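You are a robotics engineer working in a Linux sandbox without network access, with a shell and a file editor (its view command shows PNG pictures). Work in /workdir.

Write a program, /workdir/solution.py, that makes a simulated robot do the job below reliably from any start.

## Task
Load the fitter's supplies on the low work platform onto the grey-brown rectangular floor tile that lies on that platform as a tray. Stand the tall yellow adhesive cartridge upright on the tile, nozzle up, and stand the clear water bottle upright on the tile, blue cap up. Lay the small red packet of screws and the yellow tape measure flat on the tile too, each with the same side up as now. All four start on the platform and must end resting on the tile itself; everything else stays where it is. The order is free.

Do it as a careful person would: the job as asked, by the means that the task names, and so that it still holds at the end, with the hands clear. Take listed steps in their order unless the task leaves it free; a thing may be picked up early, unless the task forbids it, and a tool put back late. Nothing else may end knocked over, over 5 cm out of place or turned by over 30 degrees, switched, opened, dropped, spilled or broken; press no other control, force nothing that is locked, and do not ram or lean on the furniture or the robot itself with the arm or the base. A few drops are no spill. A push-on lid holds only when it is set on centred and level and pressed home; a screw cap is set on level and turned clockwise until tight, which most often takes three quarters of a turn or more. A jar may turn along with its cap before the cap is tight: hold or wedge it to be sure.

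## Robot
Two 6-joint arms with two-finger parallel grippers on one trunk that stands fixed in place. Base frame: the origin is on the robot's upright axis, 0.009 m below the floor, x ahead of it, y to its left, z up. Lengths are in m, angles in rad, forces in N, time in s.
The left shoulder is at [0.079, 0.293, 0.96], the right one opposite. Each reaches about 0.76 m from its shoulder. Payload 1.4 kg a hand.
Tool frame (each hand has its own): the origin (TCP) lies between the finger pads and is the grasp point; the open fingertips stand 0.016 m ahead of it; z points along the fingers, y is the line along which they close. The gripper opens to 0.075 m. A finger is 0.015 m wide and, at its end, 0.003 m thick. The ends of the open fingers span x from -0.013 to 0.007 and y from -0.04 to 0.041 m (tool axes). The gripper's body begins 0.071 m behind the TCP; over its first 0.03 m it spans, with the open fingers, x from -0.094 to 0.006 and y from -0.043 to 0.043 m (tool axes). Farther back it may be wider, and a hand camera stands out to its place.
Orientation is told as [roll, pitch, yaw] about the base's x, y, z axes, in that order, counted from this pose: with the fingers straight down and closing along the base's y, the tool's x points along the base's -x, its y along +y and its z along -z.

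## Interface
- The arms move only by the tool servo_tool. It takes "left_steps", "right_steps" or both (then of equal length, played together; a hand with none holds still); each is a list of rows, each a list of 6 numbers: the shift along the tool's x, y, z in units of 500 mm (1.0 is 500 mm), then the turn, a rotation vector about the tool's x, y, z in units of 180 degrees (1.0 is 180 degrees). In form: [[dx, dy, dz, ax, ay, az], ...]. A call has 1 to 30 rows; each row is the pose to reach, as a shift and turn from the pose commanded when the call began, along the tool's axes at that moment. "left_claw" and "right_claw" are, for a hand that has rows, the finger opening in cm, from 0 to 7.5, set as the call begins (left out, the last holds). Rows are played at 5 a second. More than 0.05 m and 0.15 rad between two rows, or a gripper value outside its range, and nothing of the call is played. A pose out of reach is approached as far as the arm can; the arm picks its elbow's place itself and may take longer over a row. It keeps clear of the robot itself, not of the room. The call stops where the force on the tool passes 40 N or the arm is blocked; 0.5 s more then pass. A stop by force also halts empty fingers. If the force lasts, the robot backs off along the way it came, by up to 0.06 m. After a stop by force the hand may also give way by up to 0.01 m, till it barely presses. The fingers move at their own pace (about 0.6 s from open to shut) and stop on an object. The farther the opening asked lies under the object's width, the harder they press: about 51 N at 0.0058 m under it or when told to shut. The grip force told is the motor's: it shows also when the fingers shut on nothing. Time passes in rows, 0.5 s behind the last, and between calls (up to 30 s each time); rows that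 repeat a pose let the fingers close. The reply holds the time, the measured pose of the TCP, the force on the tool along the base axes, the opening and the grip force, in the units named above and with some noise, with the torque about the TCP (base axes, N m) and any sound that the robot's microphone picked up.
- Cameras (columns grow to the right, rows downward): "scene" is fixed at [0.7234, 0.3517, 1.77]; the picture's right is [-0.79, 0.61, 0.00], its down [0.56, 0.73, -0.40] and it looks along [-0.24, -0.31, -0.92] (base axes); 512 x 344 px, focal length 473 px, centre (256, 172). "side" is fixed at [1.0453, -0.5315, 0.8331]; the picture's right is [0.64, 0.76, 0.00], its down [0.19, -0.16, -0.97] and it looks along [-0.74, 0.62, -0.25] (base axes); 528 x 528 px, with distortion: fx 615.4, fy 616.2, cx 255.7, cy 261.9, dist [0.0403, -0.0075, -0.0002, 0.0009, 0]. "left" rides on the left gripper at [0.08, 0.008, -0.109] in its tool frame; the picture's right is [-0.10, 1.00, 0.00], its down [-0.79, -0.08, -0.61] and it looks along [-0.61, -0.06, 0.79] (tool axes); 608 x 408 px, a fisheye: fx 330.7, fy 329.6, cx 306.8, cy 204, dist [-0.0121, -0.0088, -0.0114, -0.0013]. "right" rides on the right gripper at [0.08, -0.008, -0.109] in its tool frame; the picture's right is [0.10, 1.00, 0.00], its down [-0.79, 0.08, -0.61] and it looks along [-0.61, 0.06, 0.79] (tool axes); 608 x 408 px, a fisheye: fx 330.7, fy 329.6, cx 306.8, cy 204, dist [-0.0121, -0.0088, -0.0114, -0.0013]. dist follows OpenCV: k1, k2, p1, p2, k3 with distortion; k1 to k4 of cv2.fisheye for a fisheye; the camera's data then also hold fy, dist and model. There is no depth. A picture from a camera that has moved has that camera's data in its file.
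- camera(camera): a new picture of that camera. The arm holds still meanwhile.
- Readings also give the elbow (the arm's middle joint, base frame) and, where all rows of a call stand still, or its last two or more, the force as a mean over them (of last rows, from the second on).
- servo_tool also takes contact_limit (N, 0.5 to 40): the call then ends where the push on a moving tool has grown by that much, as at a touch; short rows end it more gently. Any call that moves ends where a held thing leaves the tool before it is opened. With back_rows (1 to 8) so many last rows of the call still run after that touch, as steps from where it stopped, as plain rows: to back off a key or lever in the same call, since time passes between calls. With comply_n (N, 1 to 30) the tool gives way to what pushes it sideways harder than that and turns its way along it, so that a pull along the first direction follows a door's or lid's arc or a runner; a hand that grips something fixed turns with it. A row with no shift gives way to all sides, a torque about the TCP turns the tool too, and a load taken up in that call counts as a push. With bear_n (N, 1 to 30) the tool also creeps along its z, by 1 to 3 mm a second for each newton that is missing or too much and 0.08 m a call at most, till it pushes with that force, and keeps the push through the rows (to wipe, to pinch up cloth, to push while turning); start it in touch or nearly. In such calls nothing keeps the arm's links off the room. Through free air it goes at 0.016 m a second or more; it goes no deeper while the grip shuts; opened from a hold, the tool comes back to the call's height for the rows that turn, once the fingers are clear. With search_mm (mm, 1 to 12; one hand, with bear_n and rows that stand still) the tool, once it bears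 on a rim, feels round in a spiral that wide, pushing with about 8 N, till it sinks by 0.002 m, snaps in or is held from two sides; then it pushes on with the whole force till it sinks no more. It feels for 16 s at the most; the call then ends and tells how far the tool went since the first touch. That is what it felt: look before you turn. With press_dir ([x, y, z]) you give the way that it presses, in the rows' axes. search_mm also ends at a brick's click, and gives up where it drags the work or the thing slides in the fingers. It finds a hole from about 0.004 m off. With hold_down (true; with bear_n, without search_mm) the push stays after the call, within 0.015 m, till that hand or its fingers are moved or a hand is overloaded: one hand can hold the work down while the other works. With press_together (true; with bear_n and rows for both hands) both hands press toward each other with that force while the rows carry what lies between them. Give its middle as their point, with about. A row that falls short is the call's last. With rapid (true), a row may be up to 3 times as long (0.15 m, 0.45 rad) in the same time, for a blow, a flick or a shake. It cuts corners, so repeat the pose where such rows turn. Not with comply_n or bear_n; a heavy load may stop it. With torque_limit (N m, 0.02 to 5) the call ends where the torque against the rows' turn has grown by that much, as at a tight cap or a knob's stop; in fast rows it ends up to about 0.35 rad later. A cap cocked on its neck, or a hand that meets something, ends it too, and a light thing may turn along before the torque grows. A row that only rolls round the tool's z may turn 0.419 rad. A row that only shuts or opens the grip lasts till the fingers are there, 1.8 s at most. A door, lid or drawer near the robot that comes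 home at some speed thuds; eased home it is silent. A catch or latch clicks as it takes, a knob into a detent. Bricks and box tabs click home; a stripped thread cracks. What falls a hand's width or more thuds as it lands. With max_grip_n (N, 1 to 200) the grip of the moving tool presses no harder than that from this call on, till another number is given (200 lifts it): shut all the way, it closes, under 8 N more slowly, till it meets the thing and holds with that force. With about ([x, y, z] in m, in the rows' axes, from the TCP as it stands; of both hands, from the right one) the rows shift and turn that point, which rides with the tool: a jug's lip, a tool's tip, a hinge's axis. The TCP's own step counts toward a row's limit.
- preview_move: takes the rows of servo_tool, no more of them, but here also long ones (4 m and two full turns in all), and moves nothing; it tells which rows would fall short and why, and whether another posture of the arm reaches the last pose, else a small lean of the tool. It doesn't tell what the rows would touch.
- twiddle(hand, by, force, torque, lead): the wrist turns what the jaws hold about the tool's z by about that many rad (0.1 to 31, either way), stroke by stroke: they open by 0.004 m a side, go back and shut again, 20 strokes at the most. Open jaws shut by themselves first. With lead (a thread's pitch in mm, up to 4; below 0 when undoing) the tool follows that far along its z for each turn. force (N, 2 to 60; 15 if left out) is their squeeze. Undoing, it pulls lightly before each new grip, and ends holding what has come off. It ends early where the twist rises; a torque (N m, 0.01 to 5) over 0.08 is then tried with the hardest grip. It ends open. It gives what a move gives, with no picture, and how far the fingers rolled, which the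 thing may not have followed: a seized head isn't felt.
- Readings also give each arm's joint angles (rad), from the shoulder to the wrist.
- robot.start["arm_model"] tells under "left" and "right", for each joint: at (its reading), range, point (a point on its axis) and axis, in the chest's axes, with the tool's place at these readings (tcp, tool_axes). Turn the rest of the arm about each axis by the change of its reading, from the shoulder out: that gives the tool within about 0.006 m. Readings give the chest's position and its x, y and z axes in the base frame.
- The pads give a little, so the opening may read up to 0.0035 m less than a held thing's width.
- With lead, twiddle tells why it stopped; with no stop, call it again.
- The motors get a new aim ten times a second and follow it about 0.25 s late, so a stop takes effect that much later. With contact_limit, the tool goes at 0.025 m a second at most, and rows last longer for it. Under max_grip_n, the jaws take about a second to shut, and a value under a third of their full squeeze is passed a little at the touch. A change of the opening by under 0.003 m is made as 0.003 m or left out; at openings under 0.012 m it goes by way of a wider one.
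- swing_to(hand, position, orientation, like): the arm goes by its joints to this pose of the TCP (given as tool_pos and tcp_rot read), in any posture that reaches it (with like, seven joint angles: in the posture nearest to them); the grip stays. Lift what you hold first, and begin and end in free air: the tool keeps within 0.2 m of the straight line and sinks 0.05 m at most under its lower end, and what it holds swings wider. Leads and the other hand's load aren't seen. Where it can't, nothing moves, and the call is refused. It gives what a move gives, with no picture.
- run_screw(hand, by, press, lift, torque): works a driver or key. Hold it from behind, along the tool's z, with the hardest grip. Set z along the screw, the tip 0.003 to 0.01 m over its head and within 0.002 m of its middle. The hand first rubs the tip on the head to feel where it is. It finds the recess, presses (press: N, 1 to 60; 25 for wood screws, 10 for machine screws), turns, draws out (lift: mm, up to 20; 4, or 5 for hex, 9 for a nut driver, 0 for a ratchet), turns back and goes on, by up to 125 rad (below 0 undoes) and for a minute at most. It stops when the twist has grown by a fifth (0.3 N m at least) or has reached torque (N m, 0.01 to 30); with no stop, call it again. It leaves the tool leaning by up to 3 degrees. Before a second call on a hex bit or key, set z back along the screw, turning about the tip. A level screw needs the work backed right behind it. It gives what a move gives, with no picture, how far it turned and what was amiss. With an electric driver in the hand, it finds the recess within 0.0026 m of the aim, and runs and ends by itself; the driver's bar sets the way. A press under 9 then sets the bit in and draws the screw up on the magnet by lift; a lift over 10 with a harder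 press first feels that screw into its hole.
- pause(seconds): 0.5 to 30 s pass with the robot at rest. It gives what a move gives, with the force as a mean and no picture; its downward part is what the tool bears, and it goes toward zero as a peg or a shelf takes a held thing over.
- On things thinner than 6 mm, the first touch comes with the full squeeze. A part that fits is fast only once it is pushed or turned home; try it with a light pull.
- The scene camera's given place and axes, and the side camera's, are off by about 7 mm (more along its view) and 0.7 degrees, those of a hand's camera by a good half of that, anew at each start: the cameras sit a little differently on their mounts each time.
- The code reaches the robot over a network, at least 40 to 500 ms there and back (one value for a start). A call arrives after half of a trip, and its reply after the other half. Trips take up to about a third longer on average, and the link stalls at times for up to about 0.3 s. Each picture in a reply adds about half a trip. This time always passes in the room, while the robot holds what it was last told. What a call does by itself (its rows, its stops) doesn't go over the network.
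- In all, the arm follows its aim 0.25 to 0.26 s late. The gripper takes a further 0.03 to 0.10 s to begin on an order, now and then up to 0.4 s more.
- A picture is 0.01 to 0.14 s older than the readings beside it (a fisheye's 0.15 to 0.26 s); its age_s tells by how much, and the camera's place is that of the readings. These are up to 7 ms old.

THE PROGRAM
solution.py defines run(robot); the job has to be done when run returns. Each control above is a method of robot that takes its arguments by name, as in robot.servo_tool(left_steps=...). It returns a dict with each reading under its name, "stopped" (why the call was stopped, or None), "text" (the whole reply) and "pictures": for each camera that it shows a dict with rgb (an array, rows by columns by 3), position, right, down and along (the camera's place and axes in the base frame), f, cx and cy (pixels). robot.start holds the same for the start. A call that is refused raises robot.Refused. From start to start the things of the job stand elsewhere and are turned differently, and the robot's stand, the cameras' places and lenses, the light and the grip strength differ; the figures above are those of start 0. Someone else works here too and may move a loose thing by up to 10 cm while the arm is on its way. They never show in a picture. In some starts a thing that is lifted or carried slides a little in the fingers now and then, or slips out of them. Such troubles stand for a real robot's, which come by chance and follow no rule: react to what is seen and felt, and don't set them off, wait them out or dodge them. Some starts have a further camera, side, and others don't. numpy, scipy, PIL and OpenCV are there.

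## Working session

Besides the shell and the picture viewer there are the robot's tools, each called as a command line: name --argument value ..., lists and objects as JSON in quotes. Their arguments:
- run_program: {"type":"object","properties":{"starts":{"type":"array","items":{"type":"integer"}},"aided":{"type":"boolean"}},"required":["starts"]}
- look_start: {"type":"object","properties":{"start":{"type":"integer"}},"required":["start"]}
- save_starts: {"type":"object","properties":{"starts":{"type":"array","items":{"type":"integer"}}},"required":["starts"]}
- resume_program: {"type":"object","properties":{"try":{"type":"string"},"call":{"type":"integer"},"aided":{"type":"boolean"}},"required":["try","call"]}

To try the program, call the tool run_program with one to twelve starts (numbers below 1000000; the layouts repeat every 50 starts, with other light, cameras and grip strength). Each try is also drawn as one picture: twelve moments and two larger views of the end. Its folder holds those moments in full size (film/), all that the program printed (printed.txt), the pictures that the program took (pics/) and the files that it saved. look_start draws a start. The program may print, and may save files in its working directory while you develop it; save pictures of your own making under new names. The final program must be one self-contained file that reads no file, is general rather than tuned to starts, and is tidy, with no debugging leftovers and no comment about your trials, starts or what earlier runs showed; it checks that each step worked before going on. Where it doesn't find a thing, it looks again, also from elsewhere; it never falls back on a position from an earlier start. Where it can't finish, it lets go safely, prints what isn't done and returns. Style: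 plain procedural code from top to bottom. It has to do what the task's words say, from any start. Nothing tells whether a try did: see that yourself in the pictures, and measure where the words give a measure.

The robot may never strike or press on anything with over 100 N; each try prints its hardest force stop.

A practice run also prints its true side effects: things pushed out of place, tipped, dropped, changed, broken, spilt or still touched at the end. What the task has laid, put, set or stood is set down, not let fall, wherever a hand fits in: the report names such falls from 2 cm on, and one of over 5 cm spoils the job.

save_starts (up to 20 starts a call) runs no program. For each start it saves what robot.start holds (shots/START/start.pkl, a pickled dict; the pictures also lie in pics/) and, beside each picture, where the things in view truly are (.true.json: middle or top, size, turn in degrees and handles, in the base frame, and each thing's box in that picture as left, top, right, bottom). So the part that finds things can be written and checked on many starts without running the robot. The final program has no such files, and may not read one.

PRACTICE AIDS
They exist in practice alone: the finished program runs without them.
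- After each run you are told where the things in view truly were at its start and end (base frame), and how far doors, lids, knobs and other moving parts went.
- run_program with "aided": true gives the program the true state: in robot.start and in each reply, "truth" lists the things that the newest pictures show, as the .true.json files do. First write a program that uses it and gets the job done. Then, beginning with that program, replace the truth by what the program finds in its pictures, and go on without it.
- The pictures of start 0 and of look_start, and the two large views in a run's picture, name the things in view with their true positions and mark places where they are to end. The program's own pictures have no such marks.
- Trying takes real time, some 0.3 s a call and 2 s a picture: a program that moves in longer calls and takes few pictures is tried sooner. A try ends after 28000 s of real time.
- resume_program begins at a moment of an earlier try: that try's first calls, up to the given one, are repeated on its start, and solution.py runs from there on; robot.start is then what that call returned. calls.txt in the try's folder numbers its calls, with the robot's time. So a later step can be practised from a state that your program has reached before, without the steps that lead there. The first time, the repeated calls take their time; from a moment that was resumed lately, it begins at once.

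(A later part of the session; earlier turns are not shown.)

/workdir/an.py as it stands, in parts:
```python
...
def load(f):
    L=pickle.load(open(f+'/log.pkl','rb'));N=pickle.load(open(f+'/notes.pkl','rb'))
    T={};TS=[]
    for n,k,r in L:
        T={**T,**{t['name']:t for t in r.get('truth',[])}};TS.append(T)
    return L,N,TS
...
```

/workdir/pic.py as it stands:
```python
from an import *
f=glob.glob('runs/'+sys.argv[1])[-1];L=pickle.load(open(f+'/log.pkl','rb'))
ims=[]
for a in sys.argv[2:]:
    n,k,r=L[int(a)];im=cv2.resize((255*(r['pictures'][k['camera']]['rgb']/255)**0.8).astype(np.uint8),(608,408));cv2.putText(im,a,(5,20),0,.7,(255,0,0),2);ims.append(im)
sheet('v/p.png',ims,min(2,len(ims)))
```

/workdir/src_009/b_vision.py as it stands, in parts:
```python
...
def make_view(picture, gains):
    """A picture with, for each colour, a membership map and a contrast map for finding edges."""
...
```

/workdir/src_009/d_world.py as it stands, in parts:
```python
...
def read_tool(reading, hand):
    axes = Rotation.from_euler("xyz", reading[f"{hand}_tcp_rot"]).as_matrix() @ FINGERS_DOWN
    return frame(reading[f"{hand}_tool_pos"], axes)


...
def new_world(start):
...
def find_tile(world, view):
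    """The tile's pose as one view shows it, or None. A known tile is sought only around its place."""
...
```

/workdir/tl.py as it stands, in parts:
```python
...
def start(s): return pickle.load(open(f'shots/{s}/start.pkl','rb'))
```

run_program --starts '[15,50,53,54,55,56,60,62,63,67]' --aided true

```text
start 15: the program ran to its end; ended at 362 s after 226 calls; force stops 0; side effects: none; picture: runs/009_start15/film.png
truly, at the start (base frame, m): grab adhesive cartridge middle [0.364, -0.018, 0.613], turned -36.0 degrees; old floor tile middle [0.519, -0.196, 0.502], turned 109.0 degrees; water bottle middle [0.353, 0.064, 0.608], turned 76.0 degrees; long screws packet middle [0.463, 0.059, 0.511], turned 164.0 degrees; tape measure middle [0.339, -0.132, 0.516], turned -112.0 degrees; open bag of wall plugs middle [0.44, 0.197, 0.519], turned -4.0 degrees; tape hook middle [0.306, -0.135, 0.516], slid to -0.0 (shut 0.0, open 0.055); wall plug middle [0.407, 0.181, 0.503], turned -89.0 degrees; wall plug middle [0.416, 0.18, 0.503], turned -93.0 degrees; wall plug middle [0.425, 0.18, 0.503], turned -95.0 degrees; wall plug middle [0.435, 0.18, 0.503], turned -93.0 degrees; wall plug middle [0.444, 0.179, 0.503], turned -90.0 degrees; impact driver chuck middle [0.53, 0.015, 0.525], turned to -0.0 degrees (shut 0.0, open 360.0); wall plug middle [0.453, 0.179, 0.503], turned -90.0 degrees; wall plug middle [0.462, 0.179, 0.503], turned -93.0 degrees; wall plug middle [0.471, 0.178, 0.503], turned -95.0 degrees
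truly, at the end (base frame, m): grab adhesive cartridge middle [0.514, -0.286, 0.621], turned -108.0 degrees; old floor tile middle [0.519, -0.196, 0.502], turned 109.0 degrees; water bottle middle [0.538, -0.19, 0.616], turned 37.0 degrees; long screws packet middle [0.464, -0.115, 0.519], turned 109.0 degrees; tape measure middle [0.577, -0.268, 0.524], turned -161.0 degrees
truly, parts that move: tape hook slides from 0 (shut) to 55 (open) mm: -0 at the start, -0 to -0 on the way, -0 at the end; impact driver chuck turns from 0 (shut) to 360 (open) degrees: -0 at the start, -0 to -0 on the way, -0 at the end; hop-up right leg lock slides from 0 (shut) to 7 (open) mm: -0 at the start, -0 to -0 on the way, -0 at the end; impact driver direction switch turns from 0 (shut) to 50 (open) degrees: 0 at the start, 0 to 0 on the way, 0 at the end; impact driver trigger slides from 0 (shut) to 7 (open) mm: -0 at the start, -0 to -0 on the way, -0 at the end; hop-up right leg frame turns from 0 (shut) to 95 (open) degrees: -0 at the start, -0 to -0 on the way, -0 at the end
All four things are on the tile.

start 50: the program ran to its end; ended at 419 s after 234 calls; force stops 0; side effects: none; picture: runs/009_start50/film.png
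truly, at the start (base frame, m): grab adhesive cartridge middle [0.429, 0.064, 0.618], turned -69.0 degrees; old floor tile middle [0.59, -0.101, 0.507], turned 93.0 degrees; water bottle middle [0.425, 0.166, 0.613], turned 119.0 degrees; long screws packet middle [0.518, 0.188, 0.516], turned 91.0 degrees; tape measure middle [0.445, -0.1, 0.521], turned -136.0 degrees; open bag of wall plugs middle [0.466, 0.292, 0.524], turned -2.0 degrees; wall plug middle [0.434, 0.274, 0.508], turned -87.0 degrees; wall plug middle [0.443, 0.275, 0.508], turned -90.0 degrees; wall plug middle [0.453, 0.275, 0.508], turned -93.0 degrees; wall plug middle [0.462, 0.275, 0.508], turned -90.0 degrees; wall plug middle [0.471, 0.275, 0.508], turned -87.0 degrees; wall plug middle [0.434, 0.308, 0.508], turned -92.0 degrees; wall plug middle [0.48, 0.275, 0.508], turned -87.0 degrees; wall plug middle [0.443, 0.309, 0.508], turned -92.0 degrees; wall plug middle [0.452, 0.309, 0.508], turned -88.0 degrees; wall plug middle [0.489, 0.275, 0.508], turned -91.0 degrees
truly, at the end (base frame, m): grab adhesive cartridge middle [0.559, -0.19, 0.626], turned -101.0 degrees; old floor tile middle [0.59, -0.101, 0.507], turned 93.0 degrees; water bottle middle [0.607, -0.103, 0.621], turned 87.0 degrees; long screws packet middle [0.56, -0.015, 0.524], turned 69.0 degrees; tape measure middle [0.627, -0.183, 0.529], turned -173.0 degrees; wall plug middle [0.434, 0.308, 0.508], turned -92.0 degrees; wall plug middle [0.443, 0.309, 0.508], turned -92.0 degrees; wall plug middle [0.452, 0.309, 0.508], turned -88.0 degrees; wall plug middle [0.462, 0.309, 0.508], turned -87.0 degrees; open bag of wall plugs middle [0.466, 0.292, 0.524], turned -2.0 degrees; wall plug middle [0.471, 0.309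, 0.508], turned -89.0 degrees
truly, parts that move: tape hook slides from 0 (shut) to 55 (open) mm: -0 at the start, -0 to -0 on the way, -0 at the end; hop-up right leg lock slides from 0 (shut) to 7 (open) mm: -0 at the start, -0 to -0 on the way, -0 at the end; impact driver chuck turns from 0 (shut) to 360 (open) degrees: -0 at the start, -0 to -0 on the way, -0 at the end; impact driver direction switch turns from 0 (shut) to 50 (open) degrees: 0 at the start, 0 to 0 on the way, 0 at the end; impact driver trigger slides from 0 (shut) to 7 (open) mm: -0 at the start, -0 to -0 on the way, -0 at the end; hop-up right leg frame turns from 0 (shut) to 95 (open) degrees: -0 at the start, -0 to -0 on the way, -0 at the end
All four things are on the tile.

start 53: the program ran to its end; ended at 584 s after 283 calls; force stops 0; side effects: none; picture: runs/009_start53/film.png
truly, at the start (base frame, m): grab adhesive cartridge middle [0.392, 0.008, 0.613], turned -17.0 degrees; old floor tile middle [0.558, -0.09, 0.502], turned -101.0 degrees; water bottle middle [0.393, 0.148, 0.608], turned 16.0 degrees; long screws packet middle [0.504, 0.166, 0.511], turned -94.0 degrees; tape measure middle [0.376, -0.114, 0.516], turned 9.0 degrees; tape hook middle [0.396, -0.141, 0.516], slid to -0.0 (shut 0.0, open 0.055); hop-up right leg lock middle [0.469, -0.267, 0.45], slid to -0.0 (shut 0.0, open 0.007); wall plug middle [0.421, 0.294, 0.503], turned -86.0 degrees; open bag of wall plugs middle [0.453, 0.312, 0.519], turned -1.0 degrees; wall plug middle [0.43, 0.294, 0.503], turned -90.0 degrees; wall plug middle [0.439, 0.294, 0.503], turned -92.0 degrees; hop-up platform middle [0.5, 0.066, 0.437], turned -95.0 degrees; wall plug middle [0.448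, 0.295, 0.503], turned -90.0 degrees; wall plug middle [0.458, 0.295, 0.503], turned -86.0 degrees; impact driver chuck middle [0.553, 0.136, 0.526], turned to -0.0 degrees (shut 0.0, open 360.0); wall plug middle [0.467, 0.295, 0.503], turned -87.0 degrees
truly, at the end (base frame, m): grab adhesive cartridge middle [0.505, -0.164, 0.621], turned -46.0 degrees; old floor tile middle [0.558, -0.09, 0.502], turned -101.0 degrees; water bottle middle [0.576, -0.096, 0.616], turned -47.0 degrees; long screws packet middle [0.551, 0.006, 0.519], turned -101.0 degrees; tape measure middle [0.574, -0.177, 0.524], turned -9.0 degrees; wall plug middle [0.42, 0.328, 0.503], turned -91.0 degrees; wall plug middle [0.429, 0.328, 0.503], turned -91.0 degrees; wall plug middle [0.439, 0.328, 0.503], turned -88.0 degrees; open bag of wall plugs middle [0.453, 0.312, 0.519], turned -1.0 degrees; wall plug middle [0.448, 0.329, 0.503], turned -86.0 degrees; wall plug middle [0.457, 0.329, 0.503], turned -88.0 degrees; wall plug middle [0.421, 0.294, 0.503], turned -86.0 degrees; wall plug middle [0.466, 0.329, 0.503], turned -92.0 degrees; wall plug middle [0.43, 0.294, 0.503], turned -90.0 degrees; wall plug middle [0.475, 0.329, 0.503], turned -91.0 degrees; wall plug middle [0.439, 0.294, 0.503], turned -92.0 degrees
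truly, parts that move: tape hook slides from 0 (shut) to 55 (open) mm: -0 at the start, -0 to -0 on the way, -0 at the end; hop-up right leg lock slides from 0 (shut) to 7 (open) mm: -0 at the start, -0 to -0 on the way, -0 at the end; impact driver chuck turns from 0 (shut) to 360 (open) degrees: -0 at the start, -0 to -0 on the way, -0 at the end; impact driver direction switch turns from 0 (shut) to 50 (open) degrees: 0 at the start, 0 to 0 on the way, 0 at the end; impact driver trigger slides from 0 (shut) to 7 (open) mm: -0 at the start, -0 to -0 on the way, -0 at the end; hop-up right leg frame turns from 0 (shut) to 95 (open) degrees: 0 at the start, 0 to 0 on the way, -0 at the end
All four things are on the tile.

start 54: the program ran to its end; ended at 397 s after 258 calls; force stops 0; side effects: none; picture: runs/009_start54/film.png
truly, at the start (base frame, m): grab adhesive cartridge middle [0.389, -0.004, 0.621], turned -31.0 degrees; old floor tile middle [0.523, -0.057, 0.51], turned -83.0 degrees; water bottle middle [0.35, 0.11, 0.616], turned 38.0 degrees; long screws packet middle [0.44, 0.159, 0.519], turned 93.0 degrees; tape measure middle [0.399, -0.16, 0.524], turned 117.0 degrees; open bag of wall plugs middle [0.388, 0.286, 0.527], turned 5.0 degrees; wall plug middle [0.358, 0.265, 0.511], turned -81.0 degrees; wall plug middle [0.367, 0.266, 0.511], turned -84.0 degrees; wall plug middle [0.377, 0.267, 0.511], turned -86.0 degrees; wall plug middle [0.386, 0.268, 0.511], turned -84.0 degrees; impact driver chuck middle [0.505, 0.121, 0.534], turned to -0.0 degrees (shut 0.0, open 360.0); wall plug middle [0.395, 0.269, 0.511], turned -81.0 degrees; wall plug middle [0.404, 0.271, 0.511], turned -81.0 degrees; tape hook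 middle [0.417, -0.132, 0.524], slid to -0.0 (shut 0.0, open 0.055); wall plug middle [0.413, 0.272, 0.511], turned -84.0 degrees; wall plug middle [0.422, 0.273, 0.511], turned -86.0 degrees
truly, at the end (base frame, m): grab adhesive cartridge middle [0.574, -0.15, 0.629], turned -57.0 degrees; old floor tile middle [0.523, -0.057, 0.51], turned -83.0 degrees; water bottle middle [0.495, -0.112, 0.624], turned 7.0 degrees; long screws packet middle [0.54, 0.045, 0.527], turned 95.0 degrees; tape measure middle [0.523, -0.035, 0.532], turned 85.0 degrees; wall plug middle [0.354, 0.299, 0.511], turned -86.0 degrees; wall plug middle [0.363, 0.3, 0.511], turned -85.0 degrees; wall plug middle [0.372, 0.301, 0.511], turned -82.0 degrees; open bag of wall plugs middle [0.388, 0.286, 0.527], turned 5.0 degrees; wall plug middle [0.382, 0.302, 0.511], turned -80.0 degrees; wall plug middle [0.391, 0.303, 0.511], turned -83.0 degrees; wall plug middle [0.4, 0.304, 0.511], turned -86.0 degrees; wall plug middle [0.409, 0.305, 0.511], turned -85.0 degrees; wall plug middle [0.418, 0.307, 0.511], turned -81.0 degrees; wall plug middle [0.358, 0.265, 0.511], turned -81.0 degrees; wall plug middle [0.367, 0.266, 0.511], turned -84.0 degrees
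truly, parts that move: impact driver chuck turns from 0 (shut) to 360 (open) degrees: -0 at the start, -0 to -0 on the way, -0 at the end; tape hook slides from 0 (shut) to 55 (open) mm: -0 at the start, -0 to -0 on the way, -0 at the end; hop-up right leg lock slides from 0 (shut) to 7 (open) mm: -0 at the start, -0 to -0 on the way, -0 at the end; impact driver direction switch turns from 0 (shut) to 50 (open) degrees: 0 at the start, 0 to 0 on the way, 0 at the end; impact driver trigger slides from 0 (shut) to 7 (open) mm: -0 at the start, -0 to -0 on the way, -0 at the end; hop-up right leg frame turns from 0 (shut) to 95 (open) degrees: -0 at the start, -0 to -0 on the way, -0 at the end
All four things are on the tile.

start 55: the program ran to its end; ended at 464 s after 299 calls; force stops 0; side effects: none; picture: runs/009_start55/film.png
truly, at the start (base frame, m): grab adhesive cartridge middle [0.449, 0.007, 0.613], turned -72.0 degrees; old floor tile middle [0.577, -0.096, 0.502], turned -92.0 degrees; water bottle middle [0.42, 0.147, 0.608], turned 59.0 degrees; long screws packet middle [0.515, 0.12, 0.511], turned -8.0 degrees; tape measure middle [0.425, -0.187, 0.516], turned -151.0 degrees; impact driver chuck middle [0.586, 0.082, 0.526], turned to -0.0 degrees (shut 0.0, open 360.0); wall plug middle [0.463, 0.247, 0.503], turned -89.0 degrees; wall plug middle [0.473, 0.247, 0.503], turned -93.0 degrees; open bag of wall plugs middle [0.496, 0.263, 0.519], turned -4.0 degrees; wall plug middle [0.482, 0.247, 0.503], turned -95.0 degrees; hop-up right leg lock middle [0.481, -0.316, 0.45], slid to -0.0 (shut 0.0, open 0.007); wall plug middle [0.491, 0.246, 0.503], turned -93.0 degrees; wall plug middle [0.5, 0.246, 0.503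], turned -89.0 degrees; wall plug middle [0.509, 0.246, 0.503], turned -90.0 degrees; hop-up platform middle [0.53, 0.015, 0.437], turned -98.0 degrees; wall plug middle [0.464, 0.281, 0.503], turned -94.0 degrees
truly, at the end (base frame, m): grab adhesive cartridge middle [0.537, -0.181, 0.621], turned -96.0 degrees; old floor tile middle [0.577, -0.096, 0.502], turned -92.0 degrees; water bottle middle [0.598, -0.1, 0.616], turned 28.0 degrees; long screws packet middle [0.556, -0.009, 0.519], turned 71.0 degrees; tape measure middle [0.608, -0.181, 0.524], turned -180.0 degrees
truly, parts that move: impact driver chuck turns from 0 (shut) to 360 (open) degrees: -0 at the start, -0 to -0 on the way, -0 at the end; hop-up right leg lock slides from 0 (shut) to 7 (open) mm: -0 at the start, -0 to -0 on the way, -0 at the end; tape hook slides from 0 (shut) to 55 (open) mm: -0 at the start, -0 to -0 on the way, -0 at the end; impact driver direction switch turns from 0 (shut) to 50 (open) degrees: 0 at the start, 0 to 0 on the way, 0 at the end; impact driver trigger slides from 0 (shut) to 7 (open) mm: -0 at the start, -0 to -0 on the way, -0 at the end; hop-up right leg frame turns from 0 (shut) to 95 (open) degrees: -0 at the start, -0 to -0 on the way, -0 at the end
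All four things are on the tile.

start 56: the program ran to its end; ended at 129 s after 55 calls; force stops 0; side effects: none; picture: runs/009_start56/film.png
truly, at the start (base frame, m): grab adhesive cartridge middle [0.339, -0.114, 0.609], turned 146.0 degrees; old floor tile middle [0.495, -0.181, 0.498], turned -96.0 degrees; water bottle middle [0.387, 0.03, 0.604], turned -81.0 degrees; long screws packet middle [0.488, 0.062, 0.507], turned 83.0 degrees; tape measure middle [0.311, -0.214, 0.512], turned 18.0 degrees; tape hook middle [0.335, -0.237, 0.512], slid to -0.0 (shut 0.0, open 0.055); impact driver chuck middle [0.518, -0.003, 0.522], turned to -0.0 degrees (shut 0.0, open 360.0); wall plug middle [0.406, 0.17, 0.499], turned -93.0 degrees; open bag of wall plugs middle [0.44, 0.183, 0.515], turned -8.0 degrees; wall plug middle [0.415, 0.169, 0.499], turned -97.0 degrees; wall plug middle [0.424, 0.168, 0.499], turned -99.0 degrees; hop-up right leg lock middle [0.385, -0.393, 0.446], slid to -0.0 (shut 0.0, open 0.007); wall plug middle [0.433, 0.167, 0.499], turned -97.0 degrees; wall plug middle [0.443, 0.166, 0.499], turned -93.0 degrees; wall plug middle [0.452, 0.165, 0.499], turned -94.0 degrees; wall plug middle [0.461, 0.164, 0.499], turned -97.0 degrees
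truly, at the end (base frame, m): grab adhesive cartridge middle [0.339, -0.114, 0.609], turned 146.0 degrees; old floor tile middle [0.495, -0.181, 0.498], turned -96.0 degrees; water bottle middle [0.387, 0.03, 0.604], turned -81.0 degrees; long screws packet middle [0.488, 0.062, 0.507], turned 83.0 degrees; tape measure middle [0.311, -0.214, 0.512], turned 18.0 degrees; hop-up right leg lock middle [0.385, -0.393, 0.446], slid to -0.0 (shut 0.0, open 0.007); tape hook middle [0.335, -0.237, 0.512], slid to -0.0 (shut 0.0, open 0.055)
truly, parts that move: tape hook slides from 0 (shut) to 55 (open) mm: -0 at the start, -0 to -0 on the way, -0 at the end; impact driver chuck turns from 0 (shut) to 360 (open) degrees: -0 at the start, -0 to -0 on the way, -0 at the end; hop-up right leg lock slides from 0 (shut) to 7 (open) mm: -0 at the start, -0 to -0 on the way, -0 at the end; impact driver direction switch turns from 0 (shut) to 50 (open) degrees: 0 at the start, 0 to 0 on the way, 0 at the end; impact driver trigger slides from 0 (shut) to 7 (open) mm: -0 at the start, -0 to -0 on the way, -0 at the end
Not on the tile: tape, cartridge, bottle, packet.

start 60: the program ran to its end; ended at 341 s after 225 calls; force stops 0; side effects: none; picture: runs/009_start60/film.png
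truly, at the start (base frame, m): grab adhesive cartridge middle [0.425, 0.006, 0.616], turned -18.0 degrees; old floor tile middle [0.572, -0.111, 0.505], turned -94.0 degrees; water bottle middle [0.458, 0.131, 0.611], turned -20.0 degrees; long screws packet middle [0.552, 0.111, 0.514], turned -94.0 degrees; tape measure middle [0.439, -0.133, 0.519], turned 94.0 degrees; tape hook middle [0.467, -0.116, 0.519], slid to -0.0 (shut 0.0, open 0.055); hop-up platform middle [0.529, 0.003, 0.44], turned -101.0 degrees; wall plug middle [0.471, 0.237, 0.506], turned -91.0 degrees; wall plug middle [0.48, 0.236, 0.506], turned -95.0 degrees; open bag of wall plugs middle [0.504, 0.251, 0.522], turned -6.0 degrees; wall plug middle [0.489, 0.235, 0.506], turned -97.0 degrees; wall plug middle [0.499, 0.235, 0.506], turned -95.0 degrees; wall plug middle [0.474, 0.271, 0.506], turned -97.0 degrees; wall plug middle [0.508, 0.234, 0.506], turned -92.0 degrees; wall plug middle [0.483, 0.27, 0.506], turned -96.0 degrees; wall plug middle [0.517, 0.233, 0.506], turned -92.0 degrees
truly, at the end (base frame, m): grab adhesive cartridge middle [0.528, -0.194, 0.624], turned -45.0 degrees; old floor tile middle [0.572, -0.111, 0.505], turned -94.0 degrees; water bottle middle [0.594, -0.112, 0.619], turned -47.0 degrees; long screws packet middle [0.552, -0.02, 0.522], turned -112.0 degrees; tape measure middle [0.598, -0.198, 0.527], turned 87.0 degrees
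truly, parts that move: tape hook slides from 0 (shut) to 55 (open) mm: -0 at the start, -0 to -0 on the way, -0 at the end; hop-up right leg lock slides from 0 (shut) to 7 (open) mm: -0 at the start, -0 to -0 on the way, -0 at the end; impact driver chuck turns from 0 (shut) to 360 (open) degrees: -0 at the start, -0 to -0 on the way, -0 at the end; impact driver trigger slides from 0 (shut) to 7 (open) mm: -0 at the start, -0 to -0 on the way, -0 at the end; impact driver direction switch turns from 0 (shut) to 50 (open) degrees: 0 at the start, 0 to 0 on the way, 0 at the end; hop-up right leg frame turns from 0 (shut) to 95 (open) degrees: -0 at the start, -0 to -0 on the way, -0 at the end
All four things are on the tile.

start 62: the program ran to its end; ended at 580 s after 307 calls; force stops 0; side effects: none; picture: runs/009_start62/film.png
truly, at the start (base frame, m): grab adhesive cartridge middle [0.442, 0.114, 0.615], turned 50.0 degrees; old floor tile middle [0.626, -0.045, 0.504], turned 90.0 degrees; water bottle middle [0.446, 0.203, 0.61], turned -158.0 degrees; long screws packet middle [0.533, 0.203, 0.513], turned -155.0 degrees; tape measure middle [0.445, -0.132, 0.518], turned -22.0 degrees; open bag of wall plugs middle [0.468, 0.323, 0.521], turned 5.0 degrees; tape hook middle [0.449, -0.165, 0.518], slid to -0.0 (shut 0.0, open 0.055); wall plug middle [0.438, 0.303, 0.505], turned -81.0 degrees; wall plug middle [0.447, 0.304, 0.505], turned -84.0 degrees; wall plug middle [0.456, 0.305, 0.505], turned -86.0 degrees; wall plug middle [0.465, 0.306, 0.505], turned -84.0 degrees; wall plug middle [0.475, 0.307, 0.505], turned -81.0 degrees; wall plug middle [0.484, 0.308, 0.505], turned -81.0 degrees; wall plug middle [0.434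, 0.337, 0.505], turned -86.0 degrees; wall plug middle [0.443, 0.338, 0.505], turned -86.0 degrees; wall plug middle [0.452, 0.339, 0.505], turned -82.0 degrees
truly, at the end (base frame, m): grab adhesive cartridge middle [0.663, -0.133, 0.623], turned 18.0 degrees; old floor tile middle [0.626, -0.045, 0.504], turned 90.0 degrees; water bottle middle [0.648, -0.036, 0.618], turned 174.0 degrees; long screws packet middle [0.597, 0.051, 0.521], turned -101.0 degrees; tape measure middle [0.597, -0.13, 0.526], turned -2.0 degrees; wall plug middle [0.434, 0.337, 0.505], turned -86.0 degrees; wall plug middle [0.443, 0.338, 0.505], turned -86.0 degrees; wall plug middle [0.452, 0.339, 0.505], turned -82.0 degrees; open bag of wall plugs middle [0.468, 0.323, 0.521], turned 5.0 degrees; wall plug middle [0.461, 0.34, 0.505], turned -80.0 degrees; wall plug middle [0.471, 0.341, 0.505], turned -83.0 degrees; wall plug middle [0.48, 0.342, 0.505], turned -86.0 degrees; wall plug middle [0.438, 0.303, 0.505], turned -81.0 degrees; wall plug middle [0.447, 0.304, 0.505], turned -84.0 degrees; wall plug middle [0.489, 0.343, 0.505], turned -85.0 degrees
truly, parts that move: tape hook slides from 0 (shut) to 55 (open) mm: -0 at the start, -0 to -0 on the way, -0 at the end; hop-up right leg lock slides from 0 (shut) to 7 (open) mm: -0 at the start, -0 to -0 on the way, -0 at the end; impact driver chuck turns from 0 (shut) to 360 (open) degrees: -0 at the start, -0 to -0 on the way, -0 at the end; impact driver direction switch turns from 0 (shut) to 50 (open) degrees: 0 at the start, 0 to 0 on the way, 0 at the end; impact driver trigger slides from 0 (shut) to 7 (open) mm: -0 at the start, -0 to -0 on the way, -0 at the end; hop-up right leg frame turns from 0 (shut) to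 95 (open) degrees: -0 at the start, -0 to -0 on the way, -0 at the end
All four things are on the tile.

start 63: the program ran to its end; ended at 477 s after 271 calls; force stops 0; side effects: none; picture: runs/009_start63/film.png
truly, at the start (base frame, m): grab adhesive cartridge middle [0.483, 0.034, 0.619], turned -165.0 degrees; old floor tile middle [0.605, -0.093, 0.508], turned -92.0 degrees; water bottle middle [0.455, 0.135, 0.614], turned -46.0 degrees; long screws packet middle [0.571, 0.142, 0.517], turned -159.0 degrees; tape measure middle [0.419, -0.065, 0.522], turned -163.0 degrees; tape hook middle [0.395, -0.042, 0.522], slid to -0.0 (shut 0.0, open 0.055); wall plug middle [0.493, 0.251, 0.509], turned -90.0 degrees; wall plug middle [0.502, 0.25, 0.509], turned -93.0 degrees; wall plug middle [0.511, 0.25, 0.509], turned -95.0 degrees; open bag of wall plugs middle [0.525, 0.266, 0.525], turned -4.0 degrees; wall plug middle [0.52, 0.25, 0.509], turned -93.0 degrees; wall plug middle [0.529, 0.249, 0.509], turned -90.0 degrees; wall plug middle [0.494, 0.285, 0.509], turned -95.0 degrees; wall plug middle [0.503, 0.284, 0.509], turned -94.0 degrees; wall plug middle [0.539, 0.249, 0.509], turned -90.0 degrees; wall plug middle [0.512, 0.284, 0.509], turned -91.0 degrees
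truly, at the end (base frame, m): grab adhesive cartridge middle [0.648, -0.048, 0.627], turned -180.0 degrees; old floor tile middle [0.605, -0.093, 0.508], turned -92.0 degrees; water bottle middle [0.577, -0.008, 0.622], turned -54.0 degrees; long screws packet middle [0.611, -0.189, 0.525], turned -92.0 degrees; tape measure middle [0.58, -0.108, 0.53], turned 180.0 degrees
truly, parts that move: tape hook slides from 0 (shut) to 55 (open) mm: -0 at the start, -0 to -0 on the way, -0 at the end; hop-up right leg lock slides from 0 (shut) to 7 (open) mm: -0 at the start, -0 to -0 on the way, -0 at the end; impact driver chuck turns from 0 (shut) to 360 (open) degrees: -0 at the start, -0 to -0 on the way, 0 at the end; impact driver direction switch turns from 0 (shut) to 50 (open) degrees: 0 at the start, 0 to 0 on the way, 0 at the end; impact driver trigger slides from 0 (shut) to 7 (open) mm: -0 at the start, -0 to -0 on the way, -0 at the end; hop-up right leg frame turns from 0 (shut) to 95 (open) degrees: -0 at the start, -0 to -0 on the way, -0 at the end
All four things are on the tile.

start 67: the program ran to its end; ended at 468 s after 289 calls; force stops 0; side effects: none; picture: runs/009_start67/film.png
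truly, at the start (base frame, m): grab adhesive cartridge middle [0.474, 0.008, 0.61], turned 85.0 degrees; old floor tile middle [0.599, -0.149, 0.499], turned 93.0 degrees; water bottle middle [0.444, 0.099, 0.605], turned -146.0 degrees; long screws packet middle [0.554, 0.103, 0.508], turned 62.0 degrees; tape measure middle [0.4, -0.171, 0.513], turned -152.0 degrees; wall plug middle [0.496, 0.216, 0.5], turned -92.0 degrees; wall plug middle [0.505, 0.215, 0.5], turned -95.0 degrees; open bag of wall plugs middle [0.529, 0.23, 0.516], turned -7.0 degrees; wall plug middle [0.514, 0.214, 0.5], turned -98.0 degrees; wall plug middle [0.523, 0.213, 0.5], turned -96.0 degrees; wall plug middle [0.498, 0.249, 0.5], turned -97.0 degrees; wall plug middle [0.532, 0.213, 0.5], turned -92.0 degrees; wall plug middle [0.508, 0.249, 0.5], turned -97.0 degrees; wall plug middle [0.542, 0.212, 0.5], turned -92.0 degrees; wall plug middle [0.517, 0.248, 0.5], turned -93.0 degrees; wall plug middle [0.551, 0.211, 0.5], turned -96.0 degrees
truly, at the end (base frame, m): grab adhesive cartridge middle [0.641, -0.102, 0.618], turned 51.0 degrees; old floor tile middle [0.599, -0.149, 0.499], turned 93.0 degrees; water bottle middle [0.566, -0.065, 0.613], turned -174.0 degrees; long screws packet middle [0.614, -0.243, 0.516], turned 93.0 degrees; tape measure middle [0.573, -0.166, 0.521], turned -175.0 degrees
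truly, parts that move: tape hook slides from 0 (shut) to 55 (open) mm: -0 at the start, -0 to -0 on the way, -0 at the end; hop-up right leg lock slides from 0 (shut) to 7 (open) mm: -0 at the start, -0 to -0 on the way, -0 at the end; impact driver chuck turns from 0 (shut) to 360 (open) degrees: -0 at the start, -0 to -0 on the way, -0 at the end; impact driver direction switch turns from 0 (shut) to 50 (open) degrees: 0 at the start, 0 to 0 on the way, 0 at the end; impact driver trigger slides from 0 (shut) to 7 (open) mm: -0 at the start, -0 to -0 on the way, -0 at the end; hop-up right leg frame turns from 0 (shut) to 95 (open) degrees: 0 at the start, 0 to 0 on the way, -0 at the end
All four things are on the tile.
```

```bash
cd /workdir && cat runs/009_start56/notes.txt | cut -c1-150; python - <<'E'
from an import *
L,N,TS=load('runs/009_start56');print([(i,x[1]['camera']) for i,x in enumerate(L) if x[0]=='camera'])
c=[i for i,x in enumerate(L) if x[0]=='camera']
import os;os.system('python pic.py 009_start56 '+' '.join(str(c[k]) for k in (0,2,3,5,6,7)))
E
python ev.py '009*' | sed -E 's/[0-9]+ SLIDE [a-z]+ \[[^]]*\] tilt [0-2]; //g; s/ w[0-9]+ t[01],[01] d[01]//g'
```

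```text
7-6 calibrate_mount right view() -> True (0s)
13-12 calibrate_mount left view() -> True (0s)
1-19 first_survey 0 -> False (3s)
24-23 calibrate_mount right view() -> True (0s)
30-29 calibrate_mount left view() -> True (0s)
20-36 first_survey 1 -> False (2s)
41-40 calibrate_mount right view() -> True (0s)
47-46 calibrate_mount left view() -> True (0s)
37-53 first_survey 2 -> False (3s)
56-55 unfinished  -> (tape cartridge bottle packet) (0s)
[(5, 'scene'), (6, 'right'), (9, 'right'), (11, 'right'), (12, 'left'), (17, 'left'), (19, 'left'), (22, 'scene'), (23, 'right'), (26, 'right'), (28, 'right'), (29, 'left'), (34, 'left'), (36, 'left'), (39, 'scene'), (40, 'right'), (43, 'right'), (45, 'right'), (46, 'left'), (51, 'left'), (53, 'left')]
009_start15 36-55 taR; 84-108 caR; 136-159 boR; 191-213 paR
009_start50 49-70 taR; 96-119 caR; 147-171 boR w29 t2,1 d0; 198-221 paL w48 t7,5 d3
009_start53 40-62 taR; 89-113 caR; 141 STOP stopped in row 4 (right hand): the held thing left the tool; the comma; 138-150 boR; 172-198 boR; 245-270 paL
009_start54 35-56 caR; 88 STOP stopped in row 14 (right hand): the held thing left the tool; the comm; 81-98 taR; 118-138 taR; 167-189 boR; 219-245 paL
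009_start55 28 MOVED ta [ 5. 87.  0.] tilt 0 tcp-dist 46; 54-74 taR; 100-124 caR; 151-173 boR; 205-228 paL; 256-286 paL
009_start56 
009_start60 34-53 taR; 79-103 caR; 132-156 boR; 188-212 paL
009_start62 41-72 boR w29 t2,1 d1; 112-133 taR; 160-185 caR; 218-244 paL; 271-294 paL
009_start63 40-60 taR; 86-105 caR; 133-154 boL; 182-205 paL; 233-258 paR
009_start67 51-75 taR; 101-122 caR; 149-168 boR; 197-221 paL; 223 MOVED pa [-4.  3.  0.] tilt 0 tcp-dist 23; 250-276 paR
```

View /workdir/v/p.png

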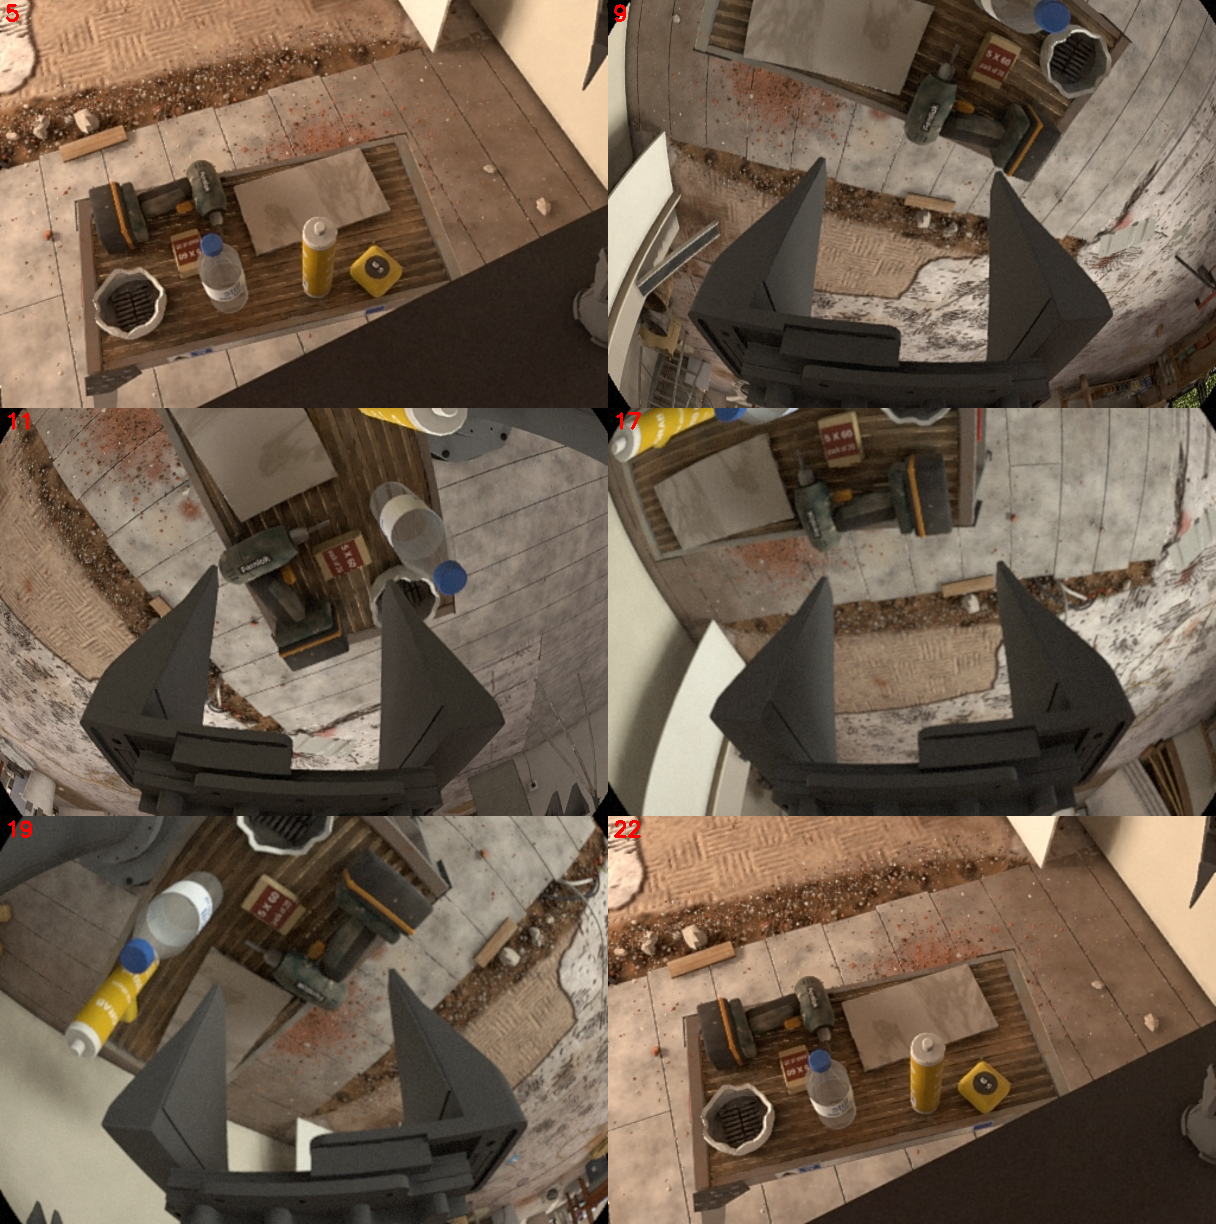

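```bash
cd /workdir && cat > t_wb.py <<'E'
from an import *
f='runs/009_start56';L,N,TS=load(f);w=new_world(L[0][2]);print(w['gains'])
v=make_view(L[5][2]['pictures']['scene'],w['gains']['scene']);print(find_tile(w,v),read_tool(L[8][2],'right')[:3,3])
S=[(f[5:],pickle.load(open(f+'/log.pkl','rb'))[0][2]) for f in sorted(glob.glob('runs/00[789]_start[56]?'))]+[(f,pickle.load(open(f+'/start.pkl','rb'))) for f in sorted(glob.glob('shots/*'))]
pickle.dump(S,open('starts.pkl','wb'))
for n,s in S:
    o=n
    for c in('scene','right','left'):
        rgb=s['pictures'][c]['rgb'].reshape(-1,3).astype(float)+1;ok=(rgb.min(1)>55)&(rgb.max(1)<240);g=rgb[(rgb.max(1)<1.4*rgb.min(1))&ok]
        o+=' | %.2f %s %s'%(len(g)/ok.sum(),np.median(g/g[:,1:2],0)[::2].round(2),np.median(rgb[ok]/rgb[ok][:,1:2],0)[::2].round(2))
    print(o)
E
python t_wb.py
```

```text
{'scene': array([0.9232, 1.    , 1.0805]), 'right': array([0.9794, 1.    , 1.0731]), 'left': array([1.0047, 1.    , 1.0559])}
[[ 0.9718  0.2352  0.0164  0.6804]
 [-0.2357  0.9712  0.0356 -0.0315]
 [-0.0076 -0.0385  0.9992  0.5165]
 [ 0.      0.      0.      1.    ]] [ 0.4679 -0.0719  0.8794]
007_start57 | 0.92 [1.09 0.92] [1.09 0.92] | 0.88 [1.05 0.9 ] [1.06 0.89] | 0.87 [1.11 0.92] [1.11 0.92]
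007_start58 | 0.84 [1.09 0.92] [1.1  0.91] | 0.87 [1.06 0.91] [1.08 0.9 ] | 0.90 [1.07 0.92] [1.07 0.92]
007_start59 | 0.93 [1.07 0.93] [1.07 0.93] | 0.65 [1.12 0.87] [1.16 0.86] | 0.83 [1.1  0.91] [1.11 0.9 ]
008_start51 | 0.75 [1.1  0.93] [1.11 0.92] | 0.84 [1.11 0.93] [1.12 0.91] | 0.85 [1.11 0.93] [1.11 0.92]
008_start59 | 0.93 [1.07 0.93] [1.07 0.93] | 0.65 [1.12 0.87] [1.16 0.86] | 0.83 [1.1  0.91] [1.11 0.9 ]
009_start50 | 0.98 [1.08 0.95] [1.08 0.95] | 0.95 [1.03 0.93] [1.04 0.93] | 0.93 [1.07 0.94] [1.07 0.94]
009_start53 | 0.85 [1.12 0.92] [1.12 0.92] | 0.70 [1.09 0.88] [1.13 0.87] | 0.88 [1.08 0.93] [1.08 0.92]
009_start54 | 0.95 [1.05 0.96] [1.06 0.96] | 0.93 [1.09 0.94] [1.1  0.93] | 0.97 [1.04 0.97] [1.04 0.97]
009_start55 | 0.73 [1.09 0.93] [1.11 0.9 ] | 0.79 [1.1  0.91] [1.12 0.89] | 0.90 [1.1  0.93] [1.11 0.93]
009_start56 | 0.02 [1.17 0.86] [1.28 0.78] | 0.62 [1.1  0.87] [1.14 0.84] | 0.83 [1.08 0.88] [1.08 0.87]
009_start60 | 0.98 [1. 1.] [1.01 1.  ] | 0.99 [1.07 0.95] [1.07 0.95] | 0.95 [1.08 0.98] [1.08 0.97]
009_start62 | 0.75 [1.11 0.92] [1.13 0.9 ] | 0.90 [1.08 0.91] [1.08 0.91] | 0.93 [1.07 0.95] [1.08 0.94]
009_start63 | 0.53 [1.13 0.91] [1.19 0.86] | 0.78 [1.09 0.9 ] [1.1  0.87] | 0.87 [1.11 0.9 ] [1.12 0.89]
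009_start67 | 0.69 [1.13 0.9 ] [1.15 0.89] | 0.83 [1.12 0.89] [1.13 0.88] | 0.91 [1.1  0.89] [1.1  0.89]
shots/0 | 0.79 [1.06 0.91] [1.07 0.89] | 0.78 [1.07 0.88] [1.09 0.87] | 0.87 [1.07 0.91] [1.07 0.9 ]
shots/1 | 0.72 [1.09 0.92] [1.13 0.89] | 0.74 [1.12 0.91] [1.13 0.89] | 0.74 [1.14 0.92] [1.16 0.91]
shots/10 | 0.97 [1.09 0.95] [1.09 0.95] | 1.00 [0.97 0.99] [0.97 0.99] | 0.91 [1.07 0.96] [1.08 0.95]
shots/11 | 0.92 [1.05 0.93] [1.05 0.93] | 0.94 [1.06 0.9 ] [1.06 0.9 ] | 0.90 [1.06 0.93] [1.07 0.92]
shots/12 | 0.73 [1.15 0.87] [1.16 0.87] | 0.62 [1.12 0.85] [1.15 0.83] | 0.78 [1.14 0.88] [1.15 0.87]
shots/13 | 0.87 [1.09 0.92] [1.1  0.92] | 0.83 [1.07 0.91] [1.09 0.9 ] | 0.85 [1.07 0.92] [1.07 0.91]
shots/14 | 0.94 [1.04 0.94] [1.04 0.94] | 1.00 [0.96 0.99] [0.96 0.99] | 0.93 [1.08 0.95] [1.09 0.94]
shots/15 | 0.77 [1.16 0.89] [1.17 0.89] | 0.88 [1.09 0.91] [1.1 0.9] | 0.90 [1.05 0.95] [1.06 0.94]
shots/16 | 0.84 [1.09 0.92] [1.11 0.91] | 0.81 [1.12 0.9 ] [1.13 0.89] | 0.89 [1.08 0.94] [1.08 0.93]
shots/17 | 0.56 [1.14 0.89] [1.17 0.86] | 0.84 [1.12 0.9 ] [1.13 0.88] | 0.86 [1.16 0.89] [1.16 0.89]
shots/18 | 0.88 [1.07 0.95] [1.08 0.95] | 0.83 [1.08 0.91] [1.1 0.9] | 0.83 [1.1  0.93] [1.11 0.92]
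shots/19 | 0.52 [1.08 0.84] [1.12 0.81] | 0.69 [1.12 0.87] [1.14 0.83] | 0.81 [1.13 0.87] [1.14 0.87]
shots/2 | 0.83 [1.1  0.91] [1.1 0.9] | 0.86 [1.08 0.88] [1.09 0.87] | 0.86 [1.09 0.89] [1.1  0.88]
shots/3 | 0.93 [1.06 0.97] [1.06 0.96] | 0.81 [1.08 0.91] [1.1 0.9] | 0.91 [1.05 0.95] [1.05 0.94]
shots/4 | 0.92 [1.11 0.92] [1.11 0.91] | 0.99 [1.04 0.97] [1.04 0.97] | 0.83 [1.1  0.92] [1.1  0.91]
shots/5 | 0.65 [1.15 0.91] [1.18 0.9 ] | 0.87 [1.09 0.91] [1.1 0.9] | 0.90 [1.08 0.92] [1.09 0.92]
shots/6 | 0.80 [1.11 0.91] [1.12 0.91] | 0.40 [1.13 0.87] [1.22 0.83] | 0.64 [1.13 0.9 ] [1.16 0.88]
shots/7 | 0.77 [1.09 0.89] [1.1  0.88] | 0.83 [1.09 0.88] [1.1  0.87] | 0.84 [1.12 0.88] [1.13 0.88]
shots/8 | 0.48 [1.13 0.87] [1.18 0.84] | 0.57 [1.1  0.88] [1.14 0.85] | 0.77 [1.09 0.89] [1.1  0.87]
shots/9 | 0.84 [1.11 0.93] [1.12 0.93] | 0.73 [1.09 0.89] [1.13 0.88] | 0.68 [1.11 0.91] [1.13 0.88]
```

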